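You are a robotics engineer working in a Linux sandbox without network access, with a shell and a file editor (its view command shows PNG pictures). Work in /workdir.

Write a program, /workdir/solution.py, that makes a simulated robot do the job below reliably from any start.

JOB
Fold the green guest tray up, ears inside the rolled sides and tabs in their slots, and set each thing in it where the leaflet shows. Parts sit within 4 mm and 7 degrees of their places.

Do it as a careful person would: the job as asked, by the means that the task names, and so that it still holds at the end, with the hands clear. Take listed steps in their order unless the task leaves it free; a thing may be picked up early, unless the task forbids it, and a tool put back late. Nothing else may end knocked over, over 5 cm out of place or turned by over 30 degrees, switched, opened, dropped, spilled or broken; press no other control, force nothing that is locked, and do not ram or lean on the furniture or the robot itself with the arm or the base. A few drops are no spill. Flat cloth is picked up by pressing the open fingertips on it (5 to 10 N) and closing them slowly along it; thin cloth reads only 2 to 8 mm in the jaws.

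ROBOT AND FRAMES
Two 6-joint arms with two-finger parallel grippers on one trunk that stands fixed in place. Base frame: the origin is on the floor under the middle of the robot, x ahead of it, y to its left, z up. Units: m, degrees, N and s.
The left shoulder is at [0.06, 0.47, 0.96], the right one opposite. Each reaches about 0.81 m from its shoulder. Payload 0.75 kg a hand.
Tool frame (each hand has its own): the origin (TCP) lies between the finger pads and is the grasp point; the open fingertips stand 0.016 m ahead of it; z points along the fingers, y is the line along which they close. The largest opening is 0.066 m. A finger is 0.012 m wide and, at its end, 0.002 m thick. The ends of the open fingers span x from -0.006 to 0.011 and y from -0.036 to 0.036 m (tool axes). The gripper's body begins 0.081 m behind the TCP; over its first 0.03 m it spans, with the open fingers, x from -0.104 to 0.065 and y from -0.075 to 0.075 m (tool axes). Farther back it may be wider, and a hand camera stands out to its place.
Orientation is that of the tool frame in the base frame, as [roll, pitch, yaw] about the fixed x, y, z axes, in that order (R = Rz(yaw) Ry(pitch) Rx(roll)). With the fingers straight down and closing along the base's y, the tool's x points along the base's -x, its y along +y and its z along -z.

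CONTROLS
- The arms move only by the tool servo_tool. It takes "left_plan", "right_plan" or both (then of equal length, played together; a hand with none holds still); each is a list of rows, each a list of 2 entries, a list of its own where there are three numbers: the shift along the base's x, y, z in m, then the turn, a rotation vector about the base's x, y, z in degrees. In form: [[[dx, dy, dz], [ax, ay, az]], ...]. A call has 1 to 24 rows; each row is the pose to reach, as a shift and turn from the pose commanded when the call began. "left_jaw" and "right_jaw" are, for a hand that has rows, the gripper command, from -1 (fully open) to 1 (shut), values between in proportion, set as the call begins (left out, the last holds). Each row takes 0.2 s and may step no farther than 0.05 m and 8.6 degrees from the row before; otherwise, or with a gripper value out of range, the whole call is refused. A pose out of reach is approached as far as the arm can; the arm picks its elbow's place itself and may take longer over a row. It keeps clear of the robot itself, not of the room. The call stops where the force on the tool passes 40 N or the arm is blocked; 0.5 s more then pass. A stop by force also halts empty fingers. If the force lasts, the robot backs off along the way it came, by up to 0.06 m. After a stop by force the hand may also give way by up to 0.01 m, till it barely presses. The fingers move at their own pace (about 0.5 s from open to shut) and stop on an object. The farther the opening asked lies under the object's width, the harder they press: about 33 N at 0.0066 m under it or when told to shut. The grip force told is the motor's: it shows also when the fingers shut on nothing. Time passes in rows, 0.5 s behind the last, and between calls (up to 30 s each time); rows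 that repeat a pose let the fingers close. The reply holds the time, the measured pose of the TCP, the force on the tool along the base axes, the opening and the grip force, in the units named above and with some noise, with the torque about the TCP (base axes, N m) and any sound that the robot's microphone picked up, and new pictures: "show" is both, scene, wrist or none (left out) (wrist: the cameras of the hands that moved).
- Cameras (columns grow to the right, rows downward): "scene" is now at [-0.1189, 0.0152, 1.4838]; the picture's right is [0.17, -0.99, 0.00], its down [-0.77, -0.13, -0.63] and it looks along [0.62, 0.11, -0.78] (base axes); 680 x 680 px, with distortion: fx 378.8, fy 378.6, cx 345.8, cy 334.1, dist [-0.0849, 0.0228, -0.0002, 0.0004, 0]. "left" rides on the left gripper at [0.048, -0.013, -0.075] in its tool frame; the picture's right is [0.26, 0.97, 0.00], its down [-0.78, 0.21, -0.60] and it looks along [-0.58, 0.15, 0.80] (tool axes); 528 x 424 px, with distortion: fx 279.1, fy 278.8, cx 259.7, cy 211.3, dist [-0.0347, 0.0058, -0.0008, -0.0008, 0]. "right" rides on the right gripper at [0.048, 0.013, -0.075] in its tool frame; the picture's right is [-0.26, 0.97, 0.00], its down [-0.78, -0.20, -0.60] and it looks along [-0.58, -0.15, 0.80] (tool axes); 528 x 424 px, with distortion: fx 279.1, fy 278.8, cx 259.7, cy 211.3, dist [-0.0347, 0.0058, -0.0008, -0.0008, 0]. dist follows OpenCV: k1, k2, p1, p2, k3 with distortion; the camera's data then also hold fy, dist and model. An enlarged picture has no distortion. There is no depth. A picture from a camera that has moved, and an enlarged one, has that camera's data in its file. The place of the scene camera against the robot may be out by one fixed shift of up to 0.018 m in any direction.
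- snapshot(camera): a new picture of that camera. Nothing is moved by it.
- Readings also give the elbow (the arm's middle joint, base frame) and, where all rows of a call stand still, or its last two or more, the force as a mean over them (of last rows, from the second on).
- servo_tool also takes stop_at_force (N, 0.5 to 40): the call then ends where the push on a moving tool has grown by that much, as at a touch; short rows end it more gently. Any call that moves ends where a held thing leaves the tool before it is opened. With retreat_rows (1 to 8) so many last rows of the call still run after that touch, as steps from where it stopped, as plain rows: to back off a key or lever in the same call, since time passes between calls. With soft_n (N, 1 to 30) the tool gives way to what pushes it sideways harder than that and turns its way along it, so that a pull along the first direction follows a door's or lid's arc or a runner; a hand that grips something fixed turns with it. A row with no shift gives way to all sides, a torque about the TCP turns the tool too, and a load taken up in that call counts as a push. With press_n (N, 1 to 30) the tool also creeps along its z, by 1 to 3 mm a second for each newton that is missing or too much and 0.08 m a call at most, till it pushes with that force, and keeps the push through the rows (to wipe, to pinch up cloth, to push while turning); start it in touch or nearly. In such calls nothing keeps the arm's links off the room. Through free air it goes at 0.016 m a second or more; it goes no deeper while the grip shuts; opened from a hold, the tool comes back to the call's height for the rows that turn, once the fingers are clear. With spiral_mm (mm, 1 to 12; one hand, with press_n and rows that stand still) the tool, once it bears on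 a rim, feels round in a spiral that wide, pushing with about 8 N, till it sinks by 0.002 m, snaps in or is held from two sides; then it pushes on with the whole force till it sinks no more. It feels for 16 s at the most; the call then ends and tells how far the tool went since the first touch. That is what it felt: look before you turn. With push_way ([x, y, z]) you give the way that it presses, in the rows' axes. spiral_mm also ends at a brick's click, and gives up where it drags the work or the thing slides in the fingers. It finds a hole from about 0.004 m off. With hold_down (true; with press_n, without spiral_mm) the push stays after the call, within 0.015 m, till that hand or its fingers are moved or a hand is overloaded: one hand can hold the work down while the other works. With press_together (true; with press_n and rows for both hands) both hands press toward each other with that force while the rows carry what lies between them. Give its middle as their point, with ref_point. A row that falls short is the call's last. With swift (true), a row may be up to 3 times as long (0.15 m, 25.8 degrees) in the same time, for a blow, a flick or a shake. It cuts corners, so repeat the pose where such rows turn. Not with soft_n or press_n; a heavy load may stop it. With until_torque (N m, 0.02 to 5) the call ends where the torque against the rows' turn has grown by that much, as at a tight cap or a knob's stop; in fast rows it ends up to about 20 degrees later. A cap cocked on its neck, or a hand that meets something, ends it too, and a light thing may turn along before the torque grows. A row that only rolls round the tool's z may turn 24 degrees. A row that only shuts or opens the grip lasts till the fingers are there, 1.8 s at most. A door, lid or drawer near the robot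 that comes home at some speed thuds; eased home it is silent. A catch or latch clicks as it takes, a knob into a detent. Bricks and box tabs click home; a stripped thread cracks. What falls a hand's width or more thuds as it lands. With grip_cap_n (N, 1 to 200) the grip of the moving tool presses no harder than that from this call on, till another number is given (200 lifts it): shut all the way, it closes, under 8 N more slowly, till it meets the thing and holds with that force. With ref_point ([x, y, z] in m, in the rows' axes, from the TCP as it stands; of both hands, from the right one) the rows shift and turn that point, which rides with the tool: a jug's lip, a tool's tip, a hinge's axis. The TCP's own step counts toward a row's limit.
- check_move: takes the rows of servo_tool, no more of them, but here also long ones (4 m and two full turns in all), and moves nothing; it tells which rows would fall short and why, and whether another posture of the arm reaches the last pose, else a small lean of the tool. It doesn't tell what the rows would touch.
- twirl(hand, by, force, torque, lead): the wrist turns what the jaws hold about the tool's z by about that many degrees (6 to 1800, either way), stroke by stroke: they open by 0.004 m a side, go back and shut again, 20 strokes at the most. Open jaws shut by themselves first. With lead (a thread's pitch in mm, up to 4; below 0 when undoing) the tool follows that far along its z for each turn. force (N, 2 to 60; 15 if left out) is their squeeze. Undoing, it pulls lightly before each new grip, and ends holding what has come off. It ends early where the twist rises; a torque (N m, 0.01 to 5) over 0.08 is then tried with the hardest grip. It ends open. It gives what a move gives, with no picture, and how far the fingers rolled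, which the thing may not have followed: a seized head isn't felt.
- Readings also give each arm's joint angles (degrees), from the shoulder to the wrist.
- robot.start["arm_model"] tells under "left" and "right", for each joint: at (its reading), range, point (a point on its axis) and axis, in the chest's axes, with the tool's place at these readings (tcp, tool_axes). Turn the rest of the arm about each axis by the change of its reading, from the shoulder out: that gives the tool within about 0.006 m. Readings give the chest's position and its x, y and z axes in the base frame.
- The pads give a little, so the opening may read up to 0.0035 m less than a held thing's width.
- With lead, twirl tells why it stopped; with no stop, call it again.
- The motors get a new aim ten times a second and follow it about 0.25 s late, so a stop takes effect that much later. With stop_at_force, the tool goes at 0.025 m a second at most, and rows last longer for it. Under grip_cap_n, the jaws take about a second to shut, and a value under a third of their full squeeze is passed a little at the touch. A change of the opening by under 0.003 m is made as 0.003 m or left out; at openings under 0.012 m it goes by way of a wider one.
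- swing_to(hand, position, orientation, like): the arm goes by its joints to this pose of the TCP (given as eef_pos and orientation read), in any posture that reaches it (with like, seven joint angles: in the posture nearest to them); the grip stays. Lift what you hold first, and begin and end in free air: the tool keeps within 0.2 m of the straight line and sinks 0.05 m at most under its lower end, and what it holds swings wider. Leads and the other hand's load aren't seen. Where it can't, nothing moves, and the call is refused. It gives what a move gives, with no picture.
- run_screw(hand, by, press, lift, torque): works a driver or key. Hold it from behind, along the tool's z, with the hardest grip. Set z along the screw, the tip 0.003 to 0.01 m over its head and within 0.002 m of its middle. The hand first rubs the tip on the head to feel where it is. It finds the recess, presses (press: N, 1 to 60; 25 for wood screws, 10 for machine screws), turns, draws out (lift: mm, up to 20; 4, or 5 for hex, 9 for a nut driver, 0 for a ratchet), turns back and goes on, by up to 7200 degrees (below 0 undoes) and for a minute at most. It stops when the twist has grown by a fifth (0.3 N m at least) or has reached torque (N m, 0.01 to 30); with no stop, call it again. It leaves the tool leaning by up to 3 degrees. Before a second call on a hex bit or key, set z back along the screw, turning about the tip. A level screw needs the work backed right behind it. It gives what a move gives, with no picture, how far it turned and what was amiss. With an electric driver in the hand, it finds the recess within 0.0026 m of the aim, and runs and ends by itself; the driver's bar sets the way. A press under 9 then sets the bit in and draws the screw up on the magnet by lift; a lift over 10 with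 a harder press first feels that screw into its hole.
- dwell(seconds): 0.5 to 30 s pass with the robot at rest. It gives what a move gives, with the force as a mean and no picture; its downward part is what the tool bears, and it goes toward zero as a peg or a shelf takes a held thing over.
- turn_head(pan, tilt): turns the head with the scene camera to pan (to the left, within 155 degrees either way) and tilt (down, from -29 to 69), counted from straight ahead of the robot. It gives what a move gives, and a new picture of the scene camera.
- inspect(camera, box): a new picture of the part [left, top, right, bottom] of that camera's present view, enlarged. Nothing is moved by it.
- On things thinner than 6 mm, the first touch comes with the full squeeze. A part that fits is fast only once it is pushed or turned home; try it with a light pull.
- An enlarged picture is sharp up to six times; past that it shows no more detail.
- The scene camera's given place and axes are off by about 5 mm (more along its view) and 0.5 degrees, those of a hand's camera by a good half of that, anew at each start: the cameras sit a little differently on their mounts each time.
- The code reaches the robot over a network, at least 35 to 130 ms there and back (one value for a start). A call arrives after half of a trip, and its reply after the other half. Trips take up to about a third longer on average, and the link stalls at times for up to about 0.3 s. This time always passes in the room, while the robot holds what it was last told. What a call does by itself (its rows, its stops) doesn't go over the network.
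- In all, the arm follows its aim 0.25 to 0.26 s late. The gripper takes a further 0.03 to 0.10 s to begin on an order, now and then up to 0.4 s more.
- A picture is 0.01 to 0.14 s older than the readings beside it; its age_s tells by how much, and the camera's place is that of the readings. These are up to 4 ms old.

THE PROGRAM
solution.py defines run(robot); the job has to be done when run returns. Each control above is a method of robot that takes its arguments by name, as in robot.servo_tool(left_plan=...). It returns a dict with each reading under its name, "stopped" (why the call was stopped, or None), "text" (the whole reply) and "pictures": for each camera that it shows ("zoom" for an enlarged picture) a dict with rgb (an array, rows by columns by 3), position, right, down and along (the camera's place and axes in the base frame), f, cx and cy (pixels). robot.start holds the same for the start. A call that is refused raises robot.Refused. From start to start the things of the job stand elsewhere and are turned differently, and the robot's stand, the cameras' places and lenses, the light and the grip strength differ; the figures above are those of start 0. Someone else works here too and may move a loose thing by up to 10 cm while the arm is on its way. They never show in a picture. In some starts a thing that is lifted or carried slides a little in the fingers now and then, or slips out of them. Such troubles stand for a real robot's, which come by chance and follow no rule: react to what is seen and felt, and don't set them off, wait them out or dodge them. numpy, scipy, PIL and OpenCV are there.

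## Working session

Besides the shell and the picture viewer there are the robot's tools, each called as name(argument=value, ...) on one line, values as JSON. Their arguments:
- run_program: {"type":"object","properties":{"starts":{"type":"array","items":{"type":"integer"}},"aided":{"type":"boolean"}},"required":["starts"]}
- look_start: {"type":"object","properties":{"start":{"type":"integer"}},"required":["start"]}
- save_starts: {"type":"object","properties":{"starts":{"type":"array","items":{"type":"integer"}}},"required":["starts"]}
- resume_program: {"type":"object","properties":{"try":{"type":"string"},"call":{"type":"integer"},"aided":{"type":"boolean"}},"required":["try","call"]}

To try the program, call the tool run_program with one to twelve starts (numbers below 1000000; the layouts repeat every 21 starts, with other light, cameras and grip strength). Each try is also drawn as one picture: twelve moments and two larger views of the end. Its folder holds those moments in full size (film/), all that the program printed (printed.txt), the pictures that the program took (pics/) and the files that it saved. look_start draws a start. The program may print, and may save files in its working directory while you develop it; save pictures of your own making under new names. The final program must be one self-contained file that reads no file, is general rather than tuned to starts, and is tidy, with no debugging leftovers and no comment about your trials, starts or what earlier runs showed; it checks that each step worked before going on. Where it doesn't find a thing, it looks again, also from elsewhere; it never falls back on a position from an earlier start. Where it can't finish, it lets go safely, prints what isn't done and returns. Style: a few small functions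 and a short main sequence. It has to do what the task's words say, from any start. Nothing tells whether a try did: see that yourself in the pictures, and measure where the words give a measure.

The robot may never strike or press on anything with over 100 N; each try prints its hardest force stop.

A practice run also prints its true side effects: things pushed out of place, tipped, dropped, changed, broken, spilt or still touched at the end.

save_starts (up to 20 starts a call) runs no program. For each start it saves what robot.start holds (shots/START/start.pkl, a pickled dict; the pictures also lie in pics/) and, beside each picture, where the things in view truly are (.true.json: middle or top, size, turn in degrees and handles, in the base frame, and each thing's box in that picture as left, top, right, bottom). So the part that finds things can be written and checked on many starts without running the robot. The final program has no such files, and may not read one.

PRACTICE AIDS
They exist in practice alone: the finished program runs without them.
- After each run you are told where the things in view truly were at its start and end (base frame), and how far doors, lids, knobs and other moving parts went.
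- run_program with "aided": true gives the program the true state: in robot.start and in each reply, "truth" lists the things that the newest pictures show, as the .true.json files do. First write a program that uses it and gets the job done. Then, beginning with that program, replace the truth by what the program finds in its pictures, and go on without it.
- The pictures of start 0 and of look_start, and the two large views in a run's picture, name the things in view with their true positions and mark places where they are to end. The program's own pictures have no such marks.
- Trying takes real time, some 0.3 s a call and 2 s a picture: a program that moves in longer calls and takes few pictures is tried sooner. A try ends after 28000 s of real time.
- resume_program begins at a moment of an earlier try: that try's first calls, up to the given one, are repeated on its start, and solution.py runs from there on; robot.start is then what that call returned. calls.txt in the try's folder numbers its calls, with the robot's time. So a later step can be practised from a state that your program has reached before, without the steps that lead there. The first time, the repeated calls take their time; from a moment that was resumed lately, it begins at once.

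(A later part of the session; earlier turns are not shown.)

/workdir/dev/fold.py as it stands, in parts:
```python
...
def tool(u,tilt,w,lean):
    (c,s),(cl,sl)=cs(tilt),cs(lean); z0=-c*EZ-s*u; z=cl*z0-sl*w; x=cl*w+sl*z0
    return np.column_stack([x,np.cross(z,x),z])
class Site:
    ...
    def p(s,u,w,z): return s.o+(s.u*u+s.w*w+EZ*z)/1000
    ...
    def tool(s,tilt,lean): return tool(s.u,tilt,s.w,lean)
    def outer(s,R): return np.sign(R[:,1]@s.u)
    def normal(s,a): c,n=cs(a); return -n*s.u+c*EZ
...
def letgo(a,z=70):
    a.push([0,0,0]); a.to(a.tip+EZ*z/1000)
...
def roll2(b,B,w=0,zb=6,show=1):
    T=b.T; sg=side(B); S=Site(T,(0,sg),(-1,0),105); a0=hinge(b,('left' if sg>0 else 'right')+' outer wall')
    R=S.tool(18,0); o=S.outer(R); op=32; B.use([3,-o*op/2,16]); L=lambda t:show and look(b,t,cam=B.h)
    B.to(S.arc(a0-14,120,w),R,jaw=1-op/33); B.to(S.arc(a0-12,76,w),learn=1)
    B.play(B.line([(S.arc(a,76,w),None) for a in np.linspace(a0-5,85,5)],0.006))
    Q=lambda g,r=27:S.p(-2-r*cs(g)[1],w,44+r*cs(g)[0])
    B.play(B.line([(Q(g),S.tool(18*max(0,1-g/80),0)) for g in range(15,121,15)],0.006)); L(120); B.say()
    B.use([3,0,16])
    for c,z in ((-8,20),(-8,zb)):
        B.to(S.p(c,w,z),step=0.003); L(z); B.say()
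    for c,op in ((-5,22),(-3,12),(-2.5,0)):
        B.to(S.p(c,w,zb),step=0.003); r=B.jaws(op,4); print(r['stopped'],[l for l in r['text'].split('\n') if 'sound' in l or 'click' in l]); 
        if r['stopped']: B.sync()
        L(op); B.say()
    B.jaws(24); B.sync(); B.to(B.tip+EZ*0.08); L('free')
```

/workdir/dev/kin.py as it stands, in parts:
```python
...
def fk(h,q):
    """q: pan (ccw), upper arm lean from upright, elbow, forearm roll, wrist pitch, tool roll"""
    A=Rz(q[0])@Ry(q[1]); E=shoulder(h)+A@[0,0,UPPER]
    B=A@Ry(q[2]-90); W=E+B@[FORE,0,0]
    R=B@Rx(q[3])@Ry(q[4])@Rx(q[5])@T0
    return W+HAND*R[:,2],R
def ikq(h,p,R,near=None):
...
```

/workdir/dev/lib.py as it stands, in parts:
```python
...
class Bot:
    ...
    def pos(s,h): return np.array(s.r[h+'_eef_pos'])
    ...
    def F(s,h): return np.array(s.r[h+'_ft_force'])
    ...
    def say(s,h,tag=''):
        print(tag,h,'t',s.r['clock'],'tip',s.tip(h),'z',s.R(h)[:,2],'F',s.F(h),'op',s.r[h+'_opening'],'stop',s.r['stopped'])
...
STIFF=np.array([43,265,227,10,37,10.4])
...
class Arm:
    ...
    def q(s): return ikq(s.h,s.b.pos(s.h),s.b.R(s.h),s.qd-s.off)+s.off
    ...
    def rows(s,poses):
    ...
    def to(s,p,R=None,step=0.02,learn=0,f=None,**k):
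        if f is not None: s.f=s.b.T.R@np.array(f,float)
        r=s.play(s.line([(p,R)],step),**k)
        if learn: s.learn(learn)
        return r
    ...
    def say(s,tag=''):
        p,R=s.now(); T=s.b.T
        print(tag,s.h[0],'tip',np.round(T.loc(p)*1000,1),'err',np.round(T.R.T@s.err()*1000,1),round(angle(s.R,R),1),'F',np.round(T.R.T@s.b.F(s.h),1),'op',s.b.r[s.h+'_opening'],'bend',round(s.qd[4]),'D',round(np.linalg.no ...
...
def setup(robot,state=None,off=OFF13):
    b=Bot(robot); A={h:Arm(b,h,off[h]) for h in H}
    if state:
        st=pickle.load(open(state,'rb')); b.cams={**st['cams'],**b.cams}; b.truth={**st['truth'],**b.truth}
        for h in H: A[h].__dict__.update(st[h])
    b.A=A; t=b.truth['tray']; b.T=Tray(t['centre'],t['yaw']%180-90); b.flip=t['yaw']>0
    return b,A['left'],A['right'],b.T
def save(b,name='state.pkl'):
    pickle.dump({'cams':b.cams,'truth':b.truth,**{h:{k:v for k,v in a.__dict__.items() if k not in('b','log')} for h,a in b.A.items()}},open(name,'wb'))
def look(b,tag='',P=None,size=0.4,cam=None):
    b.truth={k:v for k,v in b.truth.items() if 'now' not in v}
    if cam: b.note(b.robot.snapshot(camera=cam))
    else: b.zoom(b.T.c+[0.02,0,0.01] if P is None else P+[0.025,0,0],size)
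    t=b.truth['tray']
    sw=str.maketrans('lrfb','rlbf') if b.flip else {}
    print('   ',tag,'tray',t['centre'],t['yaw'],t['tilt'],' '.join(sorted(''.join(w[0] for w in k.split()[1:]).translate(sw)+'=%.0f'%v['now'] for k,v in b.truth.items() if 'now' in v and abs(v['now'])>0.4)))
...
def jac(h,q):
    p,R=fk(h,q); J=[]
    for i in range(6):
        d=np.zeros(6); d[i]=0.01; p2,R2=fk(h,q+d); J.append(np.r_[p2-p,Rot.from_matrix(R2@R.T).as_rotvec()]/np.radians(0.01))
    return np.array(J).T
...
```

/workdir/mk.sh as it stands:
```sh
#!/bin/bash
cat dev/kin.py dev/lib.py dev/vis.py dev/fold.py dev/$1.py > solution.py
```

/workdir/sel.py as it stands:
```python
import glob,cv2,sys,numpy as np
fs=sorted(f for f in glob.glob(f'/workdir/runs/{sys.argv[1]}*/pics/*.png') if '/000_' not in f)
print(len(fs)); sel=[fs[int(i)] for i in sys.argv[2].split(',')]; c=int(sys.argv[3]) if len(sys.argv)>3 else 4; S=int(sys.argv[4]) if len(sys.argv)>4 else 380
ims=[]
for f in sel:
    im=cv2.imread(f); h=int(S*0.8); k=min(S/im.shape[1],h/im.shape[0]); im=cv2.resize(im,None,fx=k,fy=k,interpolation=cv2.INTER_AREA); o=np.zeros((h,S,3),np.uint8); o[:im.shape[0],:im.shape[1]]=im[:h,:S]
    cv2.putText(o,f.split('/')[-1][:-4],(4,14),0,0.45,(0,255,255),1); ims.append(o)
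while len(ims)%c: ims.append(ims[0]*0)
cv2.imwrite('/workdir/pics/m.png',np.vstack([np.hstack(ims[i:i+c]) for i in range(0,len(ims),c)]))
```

resume_program(try="034_start13", call=187, aided=true)

```text
start 13: the program crashed; ended at 257 s after 6 calls; force stops 1, the hardest at 46 N; side effects: guest left front ear is still touched; guest left back ear is still touched; guest right roll is still touched; guest right inner is still touched; picture: runs/035_start13/film.png
truly, at the start (base frame, m): green guest tray middle [0.446, 0.026, 0.741], turned 92.0 degrees; mouthwash middle [0.43, -0.191, 0.776], turned -98.0 degrees; hand lotion middle [0.634, 0.318, 0.776], turned -48.0 degrees; guest soap middle [0.378, 0.306, 0.751], turned -73.0 degrees; cotton pad box middle [0.346, -0.195, 0.752], turned -174.0 degrees; lip balm tin middle [0.456, 0.304, 0.75], turned -111.0 degrees; green guest tray left back ear middle [0.374, -0.104, 0.741], turned to 0.0 degrees (shut 90.0, open 0.0); green guest tray right back ear middle [0.366, 0.151, 0.741], turned to 0.0 degrees (shut 90.0, open 0.0); green guest tray left outer wall middle [0.45, -0.101, 0.741], turned to 0.0 degrees (shut 90.0, open 0.0); green guest tray right inner wall middle [0.44, 0.199, 0.741], turned to -0.0 degrees (shut 90.0, open 0.0); green guest tray left wall top middle [0.451, -0.124, 0.741], turned to -0.0 degrees (shut 90.0, open 0.0); green guest tray right wall top middle [0.441, 0.176, 0.741], turned to -0.0 degrees (shut 90.0, open 0.0); green guest tray back wall middle [0.369, 0.023, 0.741], turned to -0.0 degrees (shut 90.0, open 0.0); green guest tray left inner wall middle [0.451, -0.147, 0.741], turned to -0.0 degrees (shut 90.0, open 0.0); green guest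 tray right outer wall middle [0.442, 0.153, 0.741], turned to 0.0 degrees (shut 90.0, open 0.0); green guest tray right front ear middle [0.517, 0.156, 0.741], turned to 0.0 degrees (shut 90.0, open 0.0)
truly, at the end (base frame, m): green guest tray middle [0.376, 0.037, 0.741], turned 93.0 degrees; mouthwash middle [0.43, -0.191, 0.776], turned -98.0 degrees; hand lotion middle [0.634, 0.318, 0.776], turned -48.0 degrees; guest soap middle [0.378, 0.306, 0.751], turned -73.0 degrees; cotton pad box middle [0.346, -0.195, 0.752], turned -174.0 degrees; lip balm tin middle [0.456, 0.304, 0.75], turned -111.0 degrees; green guest tray right inner wall middle [0.371, 0.117, 0.783], turned to 1.9 degrees (shut 90.0, open 0.0); green guest tray right wall top middle [0.37, 0.14, 0.783], turned to 86.7 degrees (shut 90.0, open 0.0); green guest tray left back ear middle [0.35, -0.07, 0.76], turned to 85.1 degrees (shut 90.0, open 0.0); green guest tray right outer wall middle [0.37, 0.143, 0.762], turned to 90.8 degrees (shut 90.0, open 0.0); green guest tray left front ear middle [0.415, -0.064, 0.762], turned to 89.7 degrees (shut 90.0, open 0.0); green guest tray right front ear middle [0.403, 0.141, 0.762], turned to 93.7 degrees (shut 90.0, open 0.0); green guest tray left outer wall middle [0.383, -0.089, 0.741], turned to 0.0 degrees (shut 90.0, open 0.0); green guest tray right back ear middle [0.338, 0.138, 0.76], turned to 90.5 degrees (shut 90.0, open 0.0); green guest tray left wall top middle [0.384, -0.113, 0.741], turned to 0.2 degrees (shut 90.0, open 0.0); green guest tray left inner wall middle [0.386, -0.136, 0.741], turned to 0.0 degrees (shut 90.0, open 0.0)
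truly, parts that move: green guest tray left back ear turns from 90 (shut) to 0 (open) degrees: 0 at the start, 0 to 88.6 on the way, 85.1 at the end; green guest tray right back ear turns from 90 (shut) to 0 (open) degrees: 0 at the start, 0 to 90.5 on the way, 90.5 at the end; green guest tray left outer wall turns from 90 (shut) to 0 (open) degrees: 0 at the start, 0 to 0.8 on the way, 0 at the end; green guest tray right inner wall turns from 90 (shut) to 0 (open) degrees: -0 at the start, -0 to 3.6 on the way, 1.9 at the end; green guest tray left wall top turns from 90 (shut) to 0 (open) degrees: -0 at the start, -0 to 0.2 on the way, 0.2 at the end; green guest tray right wall top turns from 90 (shut) to 0 (open) degrees: -0 at the start, -0 to 86.7 on the way, 86.7 at the end; green guest tray back wall turns from 90 (shut) to 0 (open) degrees: -0 at the start, -0 to 91.9 on the way, 91.9 at the end; green guest tray left inner wall turns from 90 (shut) to 0 (open) degrees: -0 at the start, -0 to -0 on the way, 0 at the end
    120 tray [0.376, 0.037, 0.741] 93.0 0 lbe=94 lfe=90 liw=3 low=91 lwt=86 rbe=89 rfe=84
 l tip [-0.7 70.8 43.8] err [-0.7 -8.8 12.5] 1.1 F [-2.5  3.4 32.5] op 0.0339 bend 52 D 0.469
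STOP left stopped in row 4 (left hand): the force on the tool passed its limit at 46 N (the readings
Traceback (most recent call last):
  File "solution.py", line 409, in run
    roll2(b,L); letgo(R); look(b)
    ~~~~~^^^^^
  File "solution.py", line 401, in roll2
    B.to(S.p(c,w,z),step=0.003); L(z); B.say()
    ~~~~^^^^^^^^^^^^^^^^^^^^^^^
  File "solution.py", line 145, in to
    r=s.play(s.line([(p,R)],step),**k)
  File "solution.py", line 133, in play
    raise RuntimeError('force stop')
RuntimeError: force stop
```

```bash
cd /workdir && ls runs/035_start13/pics runs/035_start13/film; python3 sel.py 035 0 1 900
```

```text
runs/035_start13/film:
00_233s.png
01_233s.png
02_233s.png
03_246s.png
04_246s.png
05_246s.png
06_246s.png
07_246s.png
08_246s.png
09_257s.png
10_257s.png
11_257s.png

runs/035_start13/pics:
228_zoom.json
228_zoom.png
234_left.json
234_left.png
2
```

View /workdir/pics/m.png

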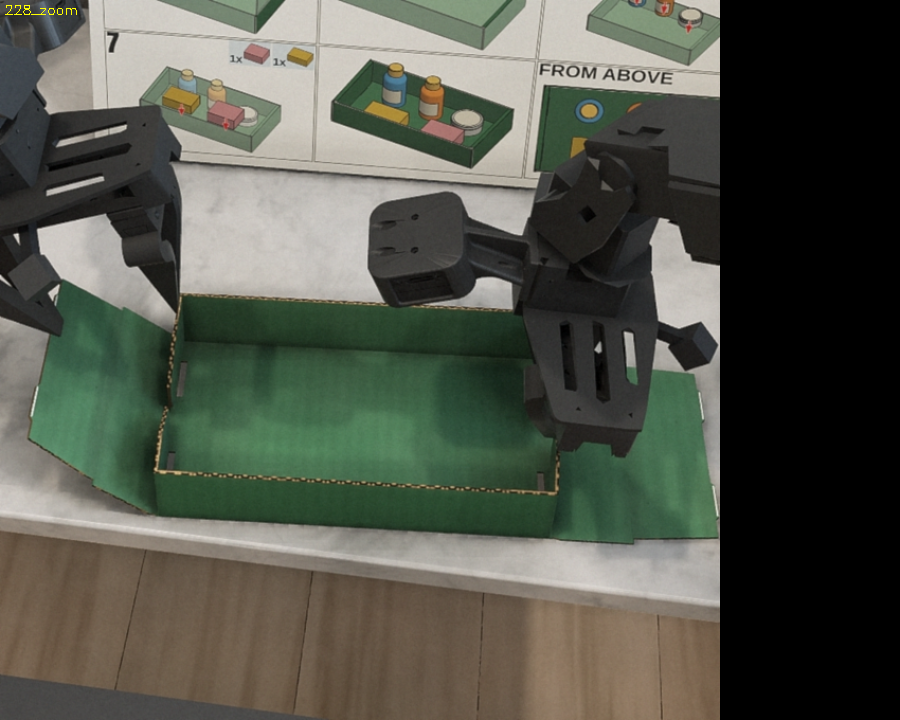

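View /workdir/runs/035_start13/film.png

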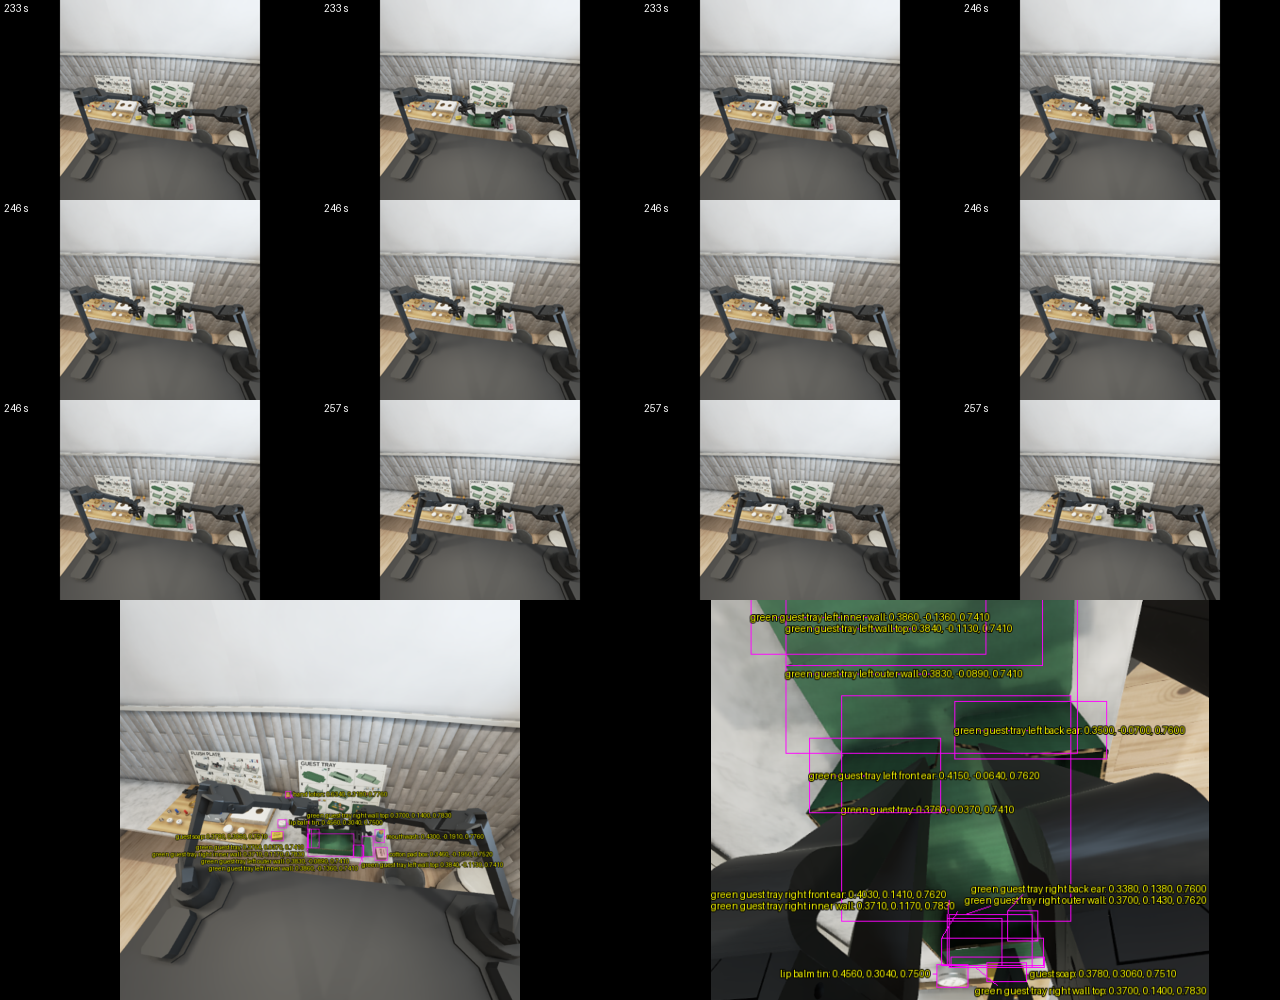

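View /workdir/runs/035_start13/pics/234_left.png

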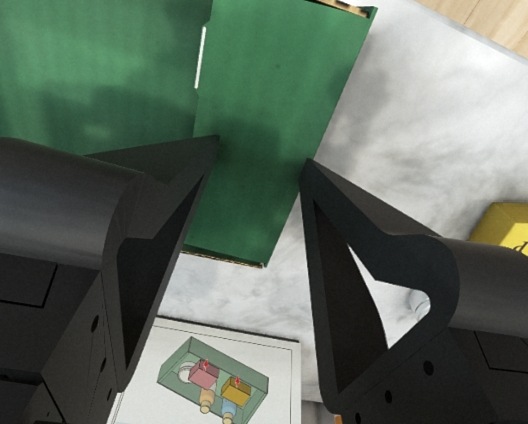

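```bash
cd /workdir && python3 sel.py 034 7,8,9,10,11,12,13,14 4 400
```

```text
17
```

View /workdir/pics/m.png

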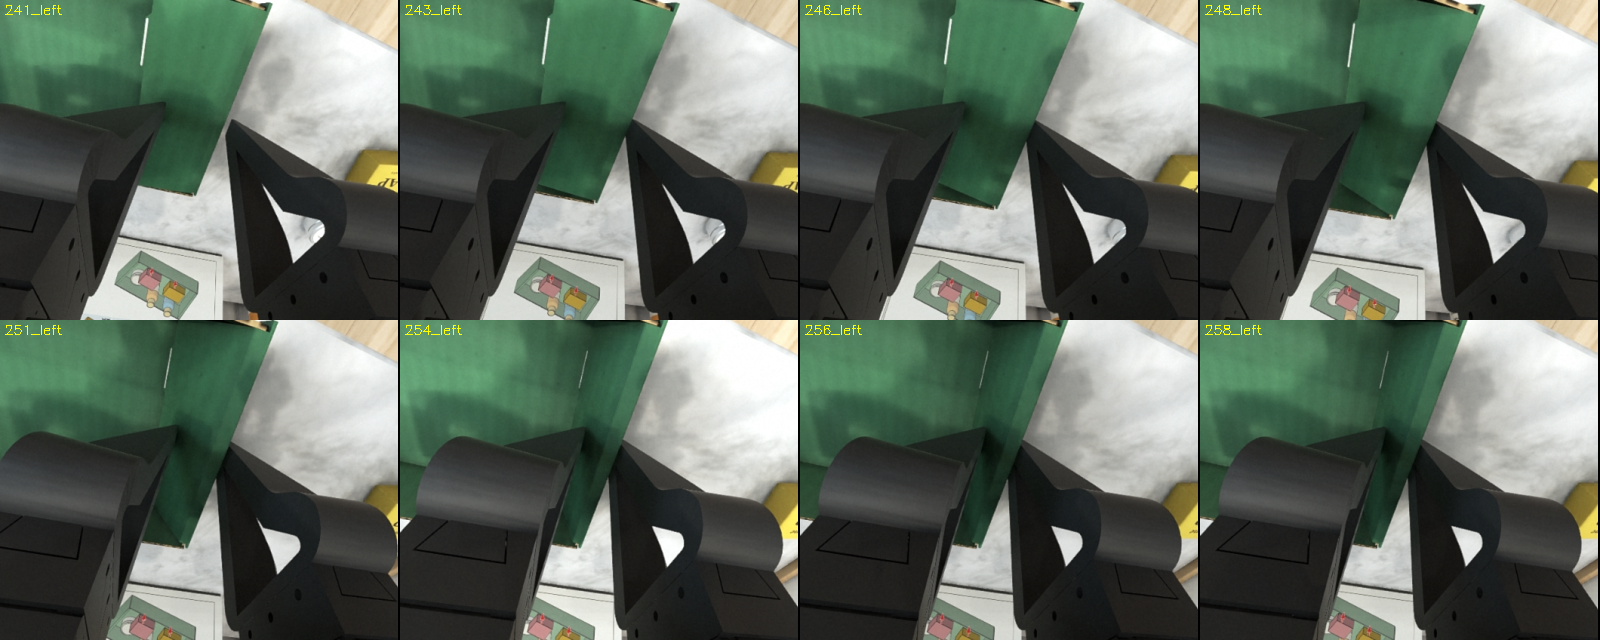

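```bash
cd /workdir && python3 - <<'E'
s=open('dev/fold.py').read()
s=s.replace("R=S.tool(18,0); o=S.outer(R); op=32;","R=S.tool(18,0); o=S.outer(R); op=42;")
s=s.replace("""    for c,z in ((-8,20),(-8,zb)):
        B.to(S.p(c,w,z),step=0.003); L(z); B.say()""","""    for c,z,op in ((-5,22,36),(-6,zb,32)):
        B.to(S.p(c,w,z),step=0.003,jaw=1-op/33); L(z); B.say()""")
open('dev/fold.py','w').write(s)
E
./mk.sh e22
```

```text
(no output)
```

resume_program(try="034_start13", call=187, aided=true)

```text
start 13: the program ran to its end; ended at 272 s after 24 calls; force stops 0; side effects: none; picture: runs/036_start13/film.png
truly, at the start (base frame, m): green guest tray middle [0.446, 0.026, 0.741], turned 92.0 degrees; mouthwash middle [0.43, -0.191, 0.776], turned -98.0 degrees; hand lotion middle [0.634, 0.318, 0.776], turned -48.0 degrees; guest soap middle [0.378, 0.306, 0.751], turned -73.0 degrees; cotton pad box middle [0.346, -0.195, 0.752], turned -174.0 degrees; lip balm tin middle [0.456, 0.304, 0.75], turned -111.0 degrees; green guest tray left back ear middle [0.374, -0.104, 0.741], turned to 0.0 degrees (shut 90.0, open 0.0); green guest tray right back ear middle [0.366, 0.151, 0.741], turned to 0.0 degrees (shut 90.0, open 0.0); green guest tray left outer wall middle [0.45, -0.101, 0.741], turned to 0.0 degrees (shut 90.0, open 0.0); green guest tray right inner wall middle [0.44, 0.199, 0.741], turned to -0.0 degrees (shut 90.0, open 0.0); green guest tray left wall top middle [0.451, -0.124, 0.741], turned to -0.0 degrees (shut 90.0, open 0.0); green guest tray right wall top middle [0.441, 0.176, 0.741], turned to -0.0 degrees (shut 90.0, open 0.0); green guest tray back wall middle [0.369, 0.023, 0.741], turned to -0.0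 degrees (shut 90.0, open 0.0); green guest tray left inner wall middle [0.451, -0.147, 0.741], turned to -0.0 degrees (shut 90.0, open 0.0); green guest tray right outer wall middle [0.442, 0.153, 0.741], turned to 0.0 degrees (shut 90.0, open 0.0); green guest tray right front ear middle [0.517, 0.156, 0.741], turned to 0.0 degrees (shut 90.0, open 0.0)
truly, at the end (base frame, m): green guest tray middle [0.383, 0.025, 0.741], turned 90.0 degrees; mouthwash middle [0.43, -0.191, 0.776], turned -98.0 degrees; guest soap middle [0.378, 0.306, 0.751], turned -73.0 degrees; cotton pad box middle [0.346, -0.195, 0.752], turned -174.0 degrees; lip balm tin middle [0.456, 0.304, 0.75], turned -111.0 degrees; green guest tray right wall top middle [0.384, 0.128, 0.783], turned to 86.7 degrees (shut 90.0, open 0.0); green guest tray right inner wall middle [0.384, 0.125, 0.763], turned to 92.3 degrees (shut 90.0, open 0.0); green guest tray right outer wall middle [0.384, 0.131, 0.762], turned to 89.3 degrees (shut 90.0, open 0.0); green guest tray right front ear middle [0.418, 0.128, 0.763], turned to 89.4 degrees (shut 90.0, open 0.0); green guest tray right back ear middle [0.352, 0.128, 0.76], turned to 89.5 degrees (shut 90.0, open 0.0); green guest tray left front ear middle [0.417, -0.079, 0.763], turned to 89.9 degrees (shut 90.0, open 0.0); green guest tray left back ear middle [0.351, -0.079, 0.76], turned to 88.7 degrees (shut 90.0, open 0.0); green guest tray left outer wall middle [0.383, -0.102, 0.741], turned to 0.5 degrees (shut 90.0, open 0.0); green guest tray back wall middle [0.328, 0.025, 0.762], turned to 90.8 degrees (shut 90.0, open 0.0); green guest tray front wall middle [0.441, 0.024, 0.762], turned to 84.1 degrees (shut 90.0, open 0.0); green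 guest tray left wall top middle [0.383, -0.126, 0.741], turned to 0.2 degrees (shut 90.0, open 0.0)
truly, parts that move: green guest tray left back ear turns from 90 (shut) to 0 (open) degrees: 0 at the start, 0 to 99 on the way, 88.7 at the end; green guest tray right back ear turns from 90 (shut) to 0 (open) degrees: 0 at the start, 0 to 90 on the way, 89.5 at the end; green guest tray left outer wall turns from 90 (shut) to 0 (open) degrees: 0 at the start, 0 to 2.4 on the way, 0.5 at the end; green guest tray right inner wall turns from 90 (shut) to 0 (open) degrees: -0 at the start, -0 to 97.2 on the way, 92.3 at the end; green guest tray left wall top turns from 90 (shut) to 0 (open) degrees: -0 at the start, -0 to 0.2 on the way, 0.2 at the end; green guest tray right wall top turns from 90 (shut) to 0 (open) degrees: -0 at the start, -0 to 104 on the way, 86.7 at the end; green guest tray back wall turns from 90 (shut) to 0 (open) degrees: -0 at the start, -0 to 91.9 on the way, 90.8 at the end; green guest tray left inner wall turns from 90 (shut) to 0 (open) degrees: -0 at the start, -0 to -0 on the way, 0 at the end
    120 tray [0.375, 0.038, 0.741] 94.0 0 lbe=90 lfe=90 liw=13 low=91 lwt=102 rbe=89 rfe=85
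 l tip [-2.9 73.5 29.4] err [-2.9 -6.1 -1.9] 0.5 F [ 1.9 -2.9  4.6] op 0.0422 bend 52 D 0.469
    22 tray [0.375, 0.038, 0.741] 94.0 0 lbe=90 lfe=90 liw=26 low=91 lwt=104 rbe=89 rfe=85
 l tip [-3.9 94.3 20.5] err [-3.9 -5.7 -2.3] 0.5 F [0.1 0.6 4.6] op 0.0362 bend 50 D 0.453
    6 tray [0.375, 0.038, 0.741] 94.0 0 lbe=90 lfe=90 liw=39 low=91 lwt=103 rbe=89 rfe=85
 l tip [-4.9 92.1  4.5] err [-4.9 -6.9 -2.3] 0.5 F [-4.3  4.6  3.3] op 0.0323 bend 49 D 0.453
None []
    22 tray [0.375, 0.038, 0.741] 94.0 0 lbe=90 lfe=90 liw=54 low=90 lwt=102 rbe=89 rfe=85
 l tip [-5.7 96.2  2. ] err [-5.7 -3.8 -4.8] 0.3 F [ 5.2 -7.4 -0.1] op 0.0224 bend 48 D 0.452
stopped in row 4 (left hand): the held thing left the tool; the commanded pose is now the measured one []
    12 tray [0.378, 0.037, 0.741] 92.0 0 lbe=89 lfe=90 liw=97 low=89 lwt=82 rbe=90 rfe=85
 l tip [ -4.6 100.8   1.6] err [0. 0. 0.] 0.0 F [-0.1  0.1  0.2] op 0.0125 bend 48 D 0.451
None []
    0 tray [0.382, 0.025, 0.746] 90.0 2 lbe=90 lfe=90 liw=94 low=89 lwt=87 rbe=105 rfe=99 row=2
 l tip [ 3.1 91.5 10.7] err [  3.1 -11.    3.9] 1.4 F [-5.6  4.3 -0.3] op 0.0058 bend 49 D 0.452
    free tray [0.383, 0.025, 0.741] 90.0 0 lbe=89 lfe=90 liw=92 low=89 lwt=87 rbe=104 rfe=89 row=0
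     tray [0.383, 0.025, 0.741] 90.0 0 bw=84 fw=91 lbe=89 lfe=90 liw=92 low=89 lwt=87 rbe=90 rfe=89 row=0
```

```bash
cd /workdir && cat > dev/e22.py <<'E'
def run(robot):
    b,L,R,T=setup(robot,'/workdir/runs/034_start13/s1.pkl')
    sv=b.servo
    def servo(**k):
        r=sv(**k)
        if 'left_plan' in k:
            qc=ikq('left',L.cp,L.cR,L.qd); q=L.q()-L.off
            tau=jac('left',q).T@np.r_[b.F('left'),r['left_ft_torque']]
            print('   err',np.round(L.q()-L.qd,2),'cmd-q',np.round(qc-q,2),'fromF',np.round(-np.degrees(tau/STIFF),2),'s',np.round(L.s,1),'bias',np.round(L.bias,2))
            if r['stopped'] or 'ound' in r['text']: print(r['text'][:300],'...',r['text'][-300:], [k for k in r])
        return r
    b.servo=servo
    roll2(b,L); letgo(R); look(b)
    save(b)
E
./mk.sh e22
```

```text
(no output)
```

resume_program(try="034_start13", call=187, aided=true)

```text
start 13: the program ran to its end; ended at 274 s after 24 calls; force stops 0; side effects: none; picture: runs/037_start13/film.png
truly, at the start (base frame, m): green guest tray middle [0.446, 0.026, 0.741], turned 92.0 degrees; mouthwash middle [0.43, -0.191, 0.776], turned -98.0 degrees; hand lotion middle [0.634, 0.318, 0.776], turned -48.0 degrees; guest soap middle [0.378, 0.306, 0.751], turned -73.0 degrees; cotton pad box middle [0.346, -0.195, 0.752], turned -174.0 degrees; lip balm tin middle [0.456, 0.304, 0.75], turned -111.0 degrees; green guest tray left back ear middle [0.374, -0.104, 0.741], turned to 0.0 degrees (shut 90.0, open 0.0); green guest tray right back ear middle [0.366, 0.151, 0.741], turned to 0.0 degrees (shut 90.0, open 0.0); green guest tray left outer wall middle [0.45, -0.101, 0.741], turned to 0.0 degrees (shut 90.0, open 0.0);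 green guest tray right inner wall middle [0.44, 0.199, 0.741], turned to -0.0 degrees (shut 90.0, open 0.0); green guest tray left wall top middle [0.451, -0.124, 0.741], turned to -0.0 degrees (shut 90.0, open 0.0); green guest tray right wall top middle [0.441, 0.176, 0.741], turned to -0.0 degrees (shut 90.0, open 0.0); green guest tray back wall middle [0.369, 0.023, 0.741], turned to -0.0 degrees (shut 90.0, open 0.0); green guest tray left inner wall middle [0.451, -0.147, 0.741], turned to -0.0 degrees (shut 90.0, open 0.0); green guest tray right outer wall middle [0.442, 0.153, 0.741], turned to 0.0 degrees (shut 90.0, open 0.0); green guest tray right front ear middle [0.517, 0.156, 0.741], turned to 0.0 degrees (shut 90.0, open 0.0)
truly, at the end (base frame, m): green guest tray middle [0.382, 0.027, 0.741], turned 91.0 degrees; mouthwash middle [0.43, -0.191, 0.776], turned -98.0 degrees; guest soap middle [0.378, 0.306, 0.751], turned -73.0 degrees; cotton pad box middle [0.346, -0.195, 0.752], turned -174.0 degrees; lip balm tin middle [0.456, 0.304, 0.75], turned -111.0 degrees; green guest tray right wall top middle [0.381, 0.131, 0.783], turned to 87.2 degrees (shut 90.0, open 0.0); green guest tray right inner wall middle [0.381, 0.128, 0.763], turned to 91.8 degrees (shut 90.0, open 0.0); green guest tray right outer wall middle [0.38, 0.133, 0.762], turned to 89.3 degrees (shut 90.0, open 0.0); green guest tray right front ear middle [0.415, 0.131, 0.763], turned to 89.4 degrees (shut 90.0, open 0.0); green guest tray right back ear middle [0.349, 0.13, 0.76], turned to 89.5 degrees (shut 90.0, open 0.0); green guest tray left front ear middle [0.418, -0.076, 0.763], turned to 89.9 degrees (shut 90.0, open 0.0); green guest tray left back ear middle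 [0.352, -0.078, 0.76], turned to 88.7 degrees (shut 90.0, open 0.0); green guest tray back wall middle [0.326, 0.026, 0.762], turned to 91.3 degrees (shut 90.0, open 0.0); green guest tray front wall middle [0.44, 0.028, 0.762], turned to 84.1 degrees (shut 90.0, open 0.0); green guest tray left outer wall middle [0.384, -0.1, 0.741], turned to 0.6 degrees (shut 90.0, open 0.0); green guest tray left wall top middle [0.384, -0.123, 0.741], turned to 0.2 degrees (shut 90.0, open 0.0)
truly, parts that move: green guest tray left back ear turns from 90 (shut) to 0 (open) degrees: 0 at the start, 0 to 93.9 on the way, 88.7 at the end; green guest tray right back ear turns from 90 (shut) to 0 (open) degrees: 0 at the start, 0 to 90 on the way, 89.5 at the end; green guest tray left outer wall turns from 90 (shut) to 0 (open) degrees: 0 at the start, 0 to 0.6 on the way, 0.6 at the end; green guest tray right inner wall turns from 90 (shut) to 0 (open) degrees: -0 at the start, -0 to 94.5 on the way, 91.8 at the end; green guest tray left wall top turns from 90 (shut) to 0 (open) degrees: -0 at the start, -0 to 0.2 on the way, 0.2 at the end; green guest tray right wall top turns from 90 (shut) to 0 (open) degrees: -0 at the start, -0 to 104.2 on the way, 87.2 at the end; green guest tray back wall turns from 90 (shut) to 0 (open) degrees: -0 at the start, -0 to 91.9 on the way, 91.3 at the end; green guest tray left inner wall turns from 90 (shut) to 0 (open) degrees: -0 at the start, -0 to -0 on the way, 0 at the end
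e: [-0.8, 1.54, -1.14]
left_ft_torque: [-0.02, -0.1, -0.04]
left_opening: 0.0122
left_grip_force: 0.0
left_joint angles: [46.0, 37.5, 0.0, 94.3, 5.1, 46.0, 47. ... ]
left joints allow a turn about the tool's z of: [220.0, -120.0]
chest position: [-0.0002, -0.0, 0.9601]
chest axes: [[1.0, 0.0, 0.0], [0.0, 1.0, 0.0], [0.0, 0.0, 1.0]]
head pan, tilt: [7.4, 43.8]
stopped in row 2 (left hand): the held thing left the tool; the commanded pose is now the measured one ['stopped', 'text', 'clock', 'left_eef_pos', 'left_orientation', 'left_ft_force', 'left_mean force', 'left_ft_torque', 'left_opening', 'left_grip_force', 'left_joint angles', 'left_elbow', 'right_eef_pos', 'right_orientation', 'right_ft_force', 'right_mean force', 'right_ft_torque', 'right_opening', 'right_grip_force', 'right_joint angles', 'right_elbow', "left joints allow a turn about the tool's z of", 'chest position', 'chest axes', 'head pan, tilt', 'stopped in row 2 (left hand)', 'truth', 'pictures']
stopped in row 2 (left hand): the held thing left the tool; the commanded pose is now the measured one []
    12 tray [0.38, 0.031, 0.741] 91.0 0 lbe=89 lfe=90 liw=94 low=89 lwt=85 rbe=96 rfe=91 row=1
 l tip [-0.4 96.3  3.4] err [0. 0. 0.] 0.0 F [-0.3 -0.2 -0.5] op 0.0122 bend 47 D 0.453
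   err [-0.37  1.03 -1.28 -0.55 -0.75  0.14] cmd-q [ 0.09 -0.99  0.3  -0.45 -0.18  0.42] fromF [ 0.19 -0.07  0.65 -0.07  2.51 -0.38] s [ 1.  -1.   1.   0.8 -1.   1. ] bias [-0.38  0.75 -1.41 -1.12 -0.73  0.46]
   err [-0.37  1.   -1.25 -0.59 -0.57  0.66] cmd-q [ 0.09 -0.97  0.27 -0.41 -0.36 -0.09] fromF [ 0.44  0.2   0.27 -0.45  0.77 -0.7 ] s [ 1.  -1.   1.   0.8 -1.   1. ] bias [-0.38  0.75 -1.41 -1.12 -0.73  0.46]
None []
    0 tray [0.381, 0.027, 0.741] 91.0 0 lbe=90 lfe=90 liw=94 low=89 lwt=87 rbe=98 rfe=94 row=0
 l tip [ 1.3 93.9  3.9] err [ 1.3 -8.6 -2.9] 1.1 F [ 0.8 -1.8  0.9] op 0.0058 bend 47 D 0.448
   err [-0.33  0.97 -1.19 -0.97 -0.77  0.66] cmd-q [ 0.05 -0.93  0.21 -0.03 -0.16 -0.1 ] fromF [-0.3   0.01  0.7  -0.57  2.58 -0.39] s [ 1.  -1.   1.   0.8 -1.   1. ] bias [-0.38  0.75 -1.41 -1.12 -0.73  0.46]
   err [ 0.01  0.74 -1.98 -0.73 -0.69 -0.17] cmd-q [-0.29 -0.71  0.14 -0.24  0.16  0.54] fromF [ 0.13 -0.41 -0.21  0.26  0.37  0.21] s [ 1. -1. -1.  1.  1. -1.] bias [-0.38  0.75 -1.41 -1.12 -0.73  0.46]
    free tray [0.382, 0.027, 0.741] 91.0 0 lbe=89 lfe=90 liw=92 low=89 lwt=87 rbe=99 rfe=92 row=1
     tray [0.382, 0.027, 0.741] 91.0 0 bw=84 fw=91 lbe=89 lfe=90 liw=92 low=89 lwt=87 rbe=90 rfe=89 row=1
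```

```bash
cd /workdir && cat runs/037_start13/printed.txt | head -60
```

```text
   err [-0.42 -0.55  0.56  0.17 -0.69 -0.8 ] cmd-q [ 0.52  1.66 -1.   -0.78 -0.27  1.23] fromF [-0.25  0.21  0.18  0.96  0.12  0.3 ] s [ 1.  1.  1. -1. -1.  1.] bias [-0.    0.39 -0.86 -0.47 -0.75  0.33]
   err [ 0.38 -0.37  0.55  0.65 -0.03 -0.14] cmd-q [-0.48  1.47 -1.84 -1.27 -0.93  0.36] fromF [-1.64  0.28 -0.96 -3.51 -3.04 -0.44] s [-1.  1. -1. -1. -1. -1.] bias [-0.    0.39 -0.86 -0.47 -0.75  0.33]
   err [-0.57  0.54 -0.52 -0.02 -0.26 -0.49] cmd-q [ 0.09  0.94 -1.32 -0.95 -0.27  0.86] fromF [ 0.25 -0.1  -0.65 -1.53 -1.75  0.01] s [-1.  1. -1.  1.  1. -1.] bias [-0.38  0.75 -1.41 -1.12 -0.73  0.46]
   err [-0.5   0.31 -0.09 -0.87 -0.87  0.18] cmd-q [ 0.22  1.16 -0.89 -0.1  -0.06  0.38] fromF [-0.56  0.6   0.59 -0.11  0.79  0.28] s [ 1.  1.  1.  1. -1.  1.] bias [-0.38  0.75 -1.41 -1.12 -0.73  0.46]
    120 tray [0.376, 0.037, 0.741] 93.0 0 lbe=90 lfe=90 liw=12 low=90 lwt=103 rbe=89 rfe=84
 l tip [-3.3 73.3 29.5] err [-3.3 -6.3 -1.8] 0.9 F [ 2.7 -2.1  5.2] op 0.0422 bend 52 D 0.469
   err [-0.51  0.54 -0.01 -0.92 -0.53  0.36] cmd-q [ 0.14  0.93 -1.08 -0.05 -0.39  0.12] fromF [-0.16  0.28 -0.09 -0.6  -1.18 -0.29] s [ 0.2  1.   0.7  1.  -1.   0.2] bias [-0.38  0.75 -1.41 -1.12 -0.73  0.46]
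    22 tray [0.376, 0.037, 0.741] 93.0 0 lbe=90 lfe=90 liw=30 low=91 lwt=104 rbe=89 rfe=85
 l tip [-5.1 95.7 18.6] err [-5.1 -4.3 -4.2] 0.8 F [-1.6  2.7  4.4] op 0.0362 bend 50 D 0.453
   err [-0.83  0.55 -0.42 -0.77 -0.55  0.14] cmd-q [ 0.34  0.92 -1.42 -0.2  -0.38  0.22] fromF [-0.29  0.09 -0.6  -0.9  -2.91  0.01] s [-1.  1. -1.  1. -1. -1.] bias [-0.38  0.75 -1.41 -1.12 -0.73  0.46]
    6 tray [0.376, 0.037, 0.741] 93.0 0 lbe=90 lfe=90 liw=46 low=90 lwt=103 rbe=89 rfe=85
 l tip [-4.9 91.2  4.1] err [-4.9 -7.8 -2.7] 0.8 F [-4.6  6.8  5. ] op 0.032 bend 49 D 0.453
   err [-0.72  0.67 -0.08 -0.73 -0.93  0.25] cmd-q [ 0.37 -0.51 -0.9  -0.24 -0.    0.25] fromF [ 0.07 -0.07  0.68  0.38  2.69 -0.06] s [ 0.3 -0.8  1.   1.  -1.   0.3] bias [-0.38  0.75 -1.41 -1.12 -0.73  0.46]
   err [-0.55  0.52  0.29 -0.86 -1.05  0.71] cmd-q [ 0.2  -0.36 -1.27 -0.11  0.13 -0.21] fromF [0.24 0.06 0.04 0.11 0.18 0.05] s [ 0.3 -0.8  1.   1.  -1.   0.3] bias [-0.38  0.75 -1.41 -1.12 -0.73  0.46]
clock: 261.6
left_eef_pos: [0.3659, 0.1279, 0.7605]
left_orientation: [-176.7, -1.0, -175.2]
left_ft_force: [-0.5, -0.1, 0.4]
left_mean force: [5.33, -5.37, -1.74]
left_ft_torque: [-0.07, -0.17, 0.02]
left_opening: 0.0218
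left_grip_force: 2.6
left_joint angles: [46.9, 37.5, 0.0, 94.7, 4.0, 45.9, 49. ... joints allow a turn about the tool's z of: [220.0, -120.0]
chest position: [-0.0003, -0.0, 0.9601]
chest axes: [[1.0, 0.0, 0.0001], [0.0, 1.0, 0.0], [-0.0001, 0.0, 1.0]]
head pan, tilt: [7.4, 43.8]
stopped in row 4 (left hand): the held thing left the tool; the commanded pose is now the measured one ['stopped', 'text', 'clock', 'left_eef_pos', 'left_orientation', 'left_ft_force', 'left_mean force', 'left_ft_torque', 'left_opening', 'left_grip_force', 'left_joint angles', 'left_elbow', 'right_eef_pos', 'right_orientation', 'right_ft_force', 'right_mean force', 'right_ft_torque', 'right_opening', 'right_grip_force', 'right_joint angles', 'right_elbow', "left joints allow a turn about the tool's z of", 'chest position', 'chest axes', 'head pan, tilt', 'stopped in row 4 (left hand)', 'truth', 'pictures']
stopped in row 4 (left hand): the held thing left the tool; the commanded pose is now the measured one []
    22 tray [0.377, 0.037, 0.741] 93.0 0 lbe=90 lfe=90 liw=55 low=90 lwt=102 rbe=90 rfe=85
 l tip [-5.3 95.8  1.6] err [0. 0. 0.] 0.0 F [-0.5 -0.1  0.4] op 0.0218 bend 47 D 0.451
   err [-0.51  0.89 -0.76 -0.77 -0.41  0.2 ] cmd-q [ 0.23 -0.85 -0.22 -0.2  -0.11  0.36] fromF [ 0.17 -0.44 -0.45 -0.73 -0.7  -0.39] s [ 1. -1.  1.  1.  1.  1.] bias [-0.38  0.75 -1.41 -1.12 -0.73  0.46]
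   err [-0.12  0.84 -0.81 -1.08 -0.37  0.89] cmd-q [-0.16 -0.8  -0.17  0.11 -0.16 -0.33] fromF [ 0.27 -0.03 -0.01 -0.14  0.1  -0.26] s [ 1. -1.  1.  1.  1.  1.] bias [-0.38  0.75 -1.41 -1.12 -0.73  0.46]
clock: 264.9
left_eef_pos: [0.3711, 0.1289, 0.7624]
left_orientation: [-175.9, -1.3, -175.5]
left_ft_force: [-0.3, -0.2, -0.5]
left_mean force: [-0.8, 1.54, -1.14]
left_ft_torque: [-0.02, -0.1, -0.04]
left_opening: 0.0122
left_grip_force: 0.0
left_joint angles: [46.0, 37.5, 0.0, 94.3, 5.1, 46.0, 47. ... ]
left joints allow a turn about the tool's z of: [220.0, -120.0]
chest position: [-0.0002, -0.0, 0.9601]
chest axes: [[1.0, 0.0, 0.0], [0.0, 1.0, 0.0], [0.0, 0.0, 1.0]]
head pan, tilt: [7.4, 43.8]
stopped in row 2 (left hand): the held thing left the tool; the commanded pose is now the measured one ['stopped', 'text', 'clock', 'left_eef_pos', 'left_orientation', 'left_ft_force', 'left_mean force', 'left_ft_torque', 'left_opening', 'left_grip_force', 'left_joint angles', 'left_elbow', 'right_eef_pos', 'right_orientation', 'right_ft_force', 'right_mean force', 'right_ft_torque', 'right_opening', 'right_grip_force', 'right_joint angles', 'right_elbow', "left joints allow a turn about the tool's z of", 'chest position', 'chest axes', 'head pan, tilt', 'stopped in row 2 (left hand)', 'truth', 'pictures']
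stopped in row 2 (left hand): the held thing left the tool; the commanded pose is now the measured one []
    12 tray [0.38, 0.031, 0.741] 91.0 0 lbe=89 lfe=90 liw=94 low=89 lwt=85 rbe=96 rfe=91 row=1
 l tip [-0.4 96.3  3.4] err [0. 0. 0.] 0.0 F [-0.3 -0.2 -0.5] op 0.0122 bend 47 D 0.453
   err [-0.37  1.03 -1.28 -0.55 -0.75  0.14] cmd-q [ 0.09 -0.99  0.3  -0.45 -0.18  0.42] fromF [ 0.19 -0.07  0.65 -0.07  2.51 -0.38] s [ 1.  -1.   1.   0.8 -1.   1. ] bias [-0.38  0.75 -1.41 -1.12 -0.73  0.46]
   err [-0.37  1.   -1.25 -0.59 -0.57  0.66] cmd-q [ 0.09 -0.97  0.27 -0.41 -0.36 -0.09] fromF [ 0.44  0.2   0.27 -0.45  0.77 -0.7 ] s [ 1.  -1.   1.   0.8 -1.   1. ] bias [-0.38  0.75 -1.41 -1.12 -0.73  0.46]
None []
    0 tray [0.381, 0.027, 0.741] 91.0 0 lbe=90 lfe=90 liw=94 low=89 lwt=87 rbe=98 rfe=94 row=0
 l tip [ 1.3 93.9  3.9] err [ 1.3 -8.6 -2.9] 1.1 F [ 0.8 -1.8  0.9] op 0.0058 bend 47 D 0.448
   err [-0.33  0.97 -1.19 -0.97 -0.77  0.66] cmd-q [ 0.05 -0.93  0.21 -0.03 -0.16 -0.1 ] fromF [-0.3   0.01  0.7  -0.57  2.58 -0.39] s [ 1.  -1.   1.   0.8 -1.   1. ] bias [-0.38  0.75 -1.41 -1.12 -0.73  0.46]
   err [ 0.01  0.74 -1.98 -0.73 -0.69 -0.17] cmd-q [-0.29 -0.71  0.14 -0.24  0.16  0.54] fromF [ 0.13 -0.41 -0.21  0.26  0.37  0.21] s [ 1. -1. -1.  1.  1. -1.] bias [-0.38  0.75 -1.41 -1.12 -0.73  0.46]
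    free tray [0.382, 0.027, 0.741] 91.0 0 lbe=89 lfe=90 liw=92 low=89 lwt=87 rbe=99 rfe=92 row=1
     tray [0.382, 0.027, 0.741] 91.0 0 bw=84 fw=91 lbe=89 lfe=90 liw=92 low=89 lwt=87 rbe=90 rfe=89 row=1
```

```bash
cd /workdir && cat > dev/e23.py <<'E'
def run(robot):
    b=Bot(robot); rng=np.random.default_rng(1); D=[]
    r=b.servo(left_plan=[[[0,0.02*i,0],[0,0,0]] for i in (1,2)],right_plan=[[[0,-0.02*i,0],[0,0,0]] for i in (1,2)],stop_at_force=0.5)
    print(r['text'])
    C={h:(b.pos(h),b.R(h)) for h in H}; Q={h:ikq(h,*C[h]) for h in H}
    def rec(tag,n):
        for h in H: D.append(dict(h=h,tag=tag,n=n,qc=Q[h].copy(),q=ikq(h,b.pos(h),b.R(h),Q[h]),F=np.r_[b.F(h),b.r[h+'_ft_torque']],t=b.r['clock'],stop=b.r['stopped']))
    def goq(T,n,tag):
        k={}
        for h in H:
            p0,R0=C[h]; rows=[]
            for i in range(n):
                p,R=fk(h,Q[h]+(T[h]-Q[h])*(i+1)/n); rows.append([list(p-p0),list(Rot.from_matrix(R@R0.T).as_rotvec(degrees=True))])
            k[h+'_plan']=rows; C[h]=(p,R); Q[h]=T[h].copy()
        b.servo(**k); rec(tag,n)
    rec('start',0)
    for x,y,z,tilt,lean in ((0.40,0.15,0.90,0,20),(0.50,0.14,0.88,-15,25),(0.32,0.17,0.88,15,5)):
        Q0={}
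        for h,sg in zip(H,(1,-1)):
            R=tool(np.array([-1.,0,0]),tilt,np.array([0,sg,0.]),lean); Q0[h]=ikq(h,np.array([x,y*sg,z]),R,Q[h])
        goq(Q0,20,'far'); goq(Q0,3,'hold')
        for i in range(36):
            sc=rng.choice([0.4,1,2.5]); T={h:np.clip(Q[h]+rng.normal(size=6)*sc*[0.7,1,1,1.5,1.5,1.5],Q0[h]-4,Q0[h]+4) for h in H}
            goq(T,int(rng.choice([2,3,6])),'move'); goq(T,1,'hold')
            if i%3==0: goq(T,4,'hold2')
    pickle.dump(D,open('D.pkl','wb'))
E
./mk.sh e23
```

```text
(no output)
```

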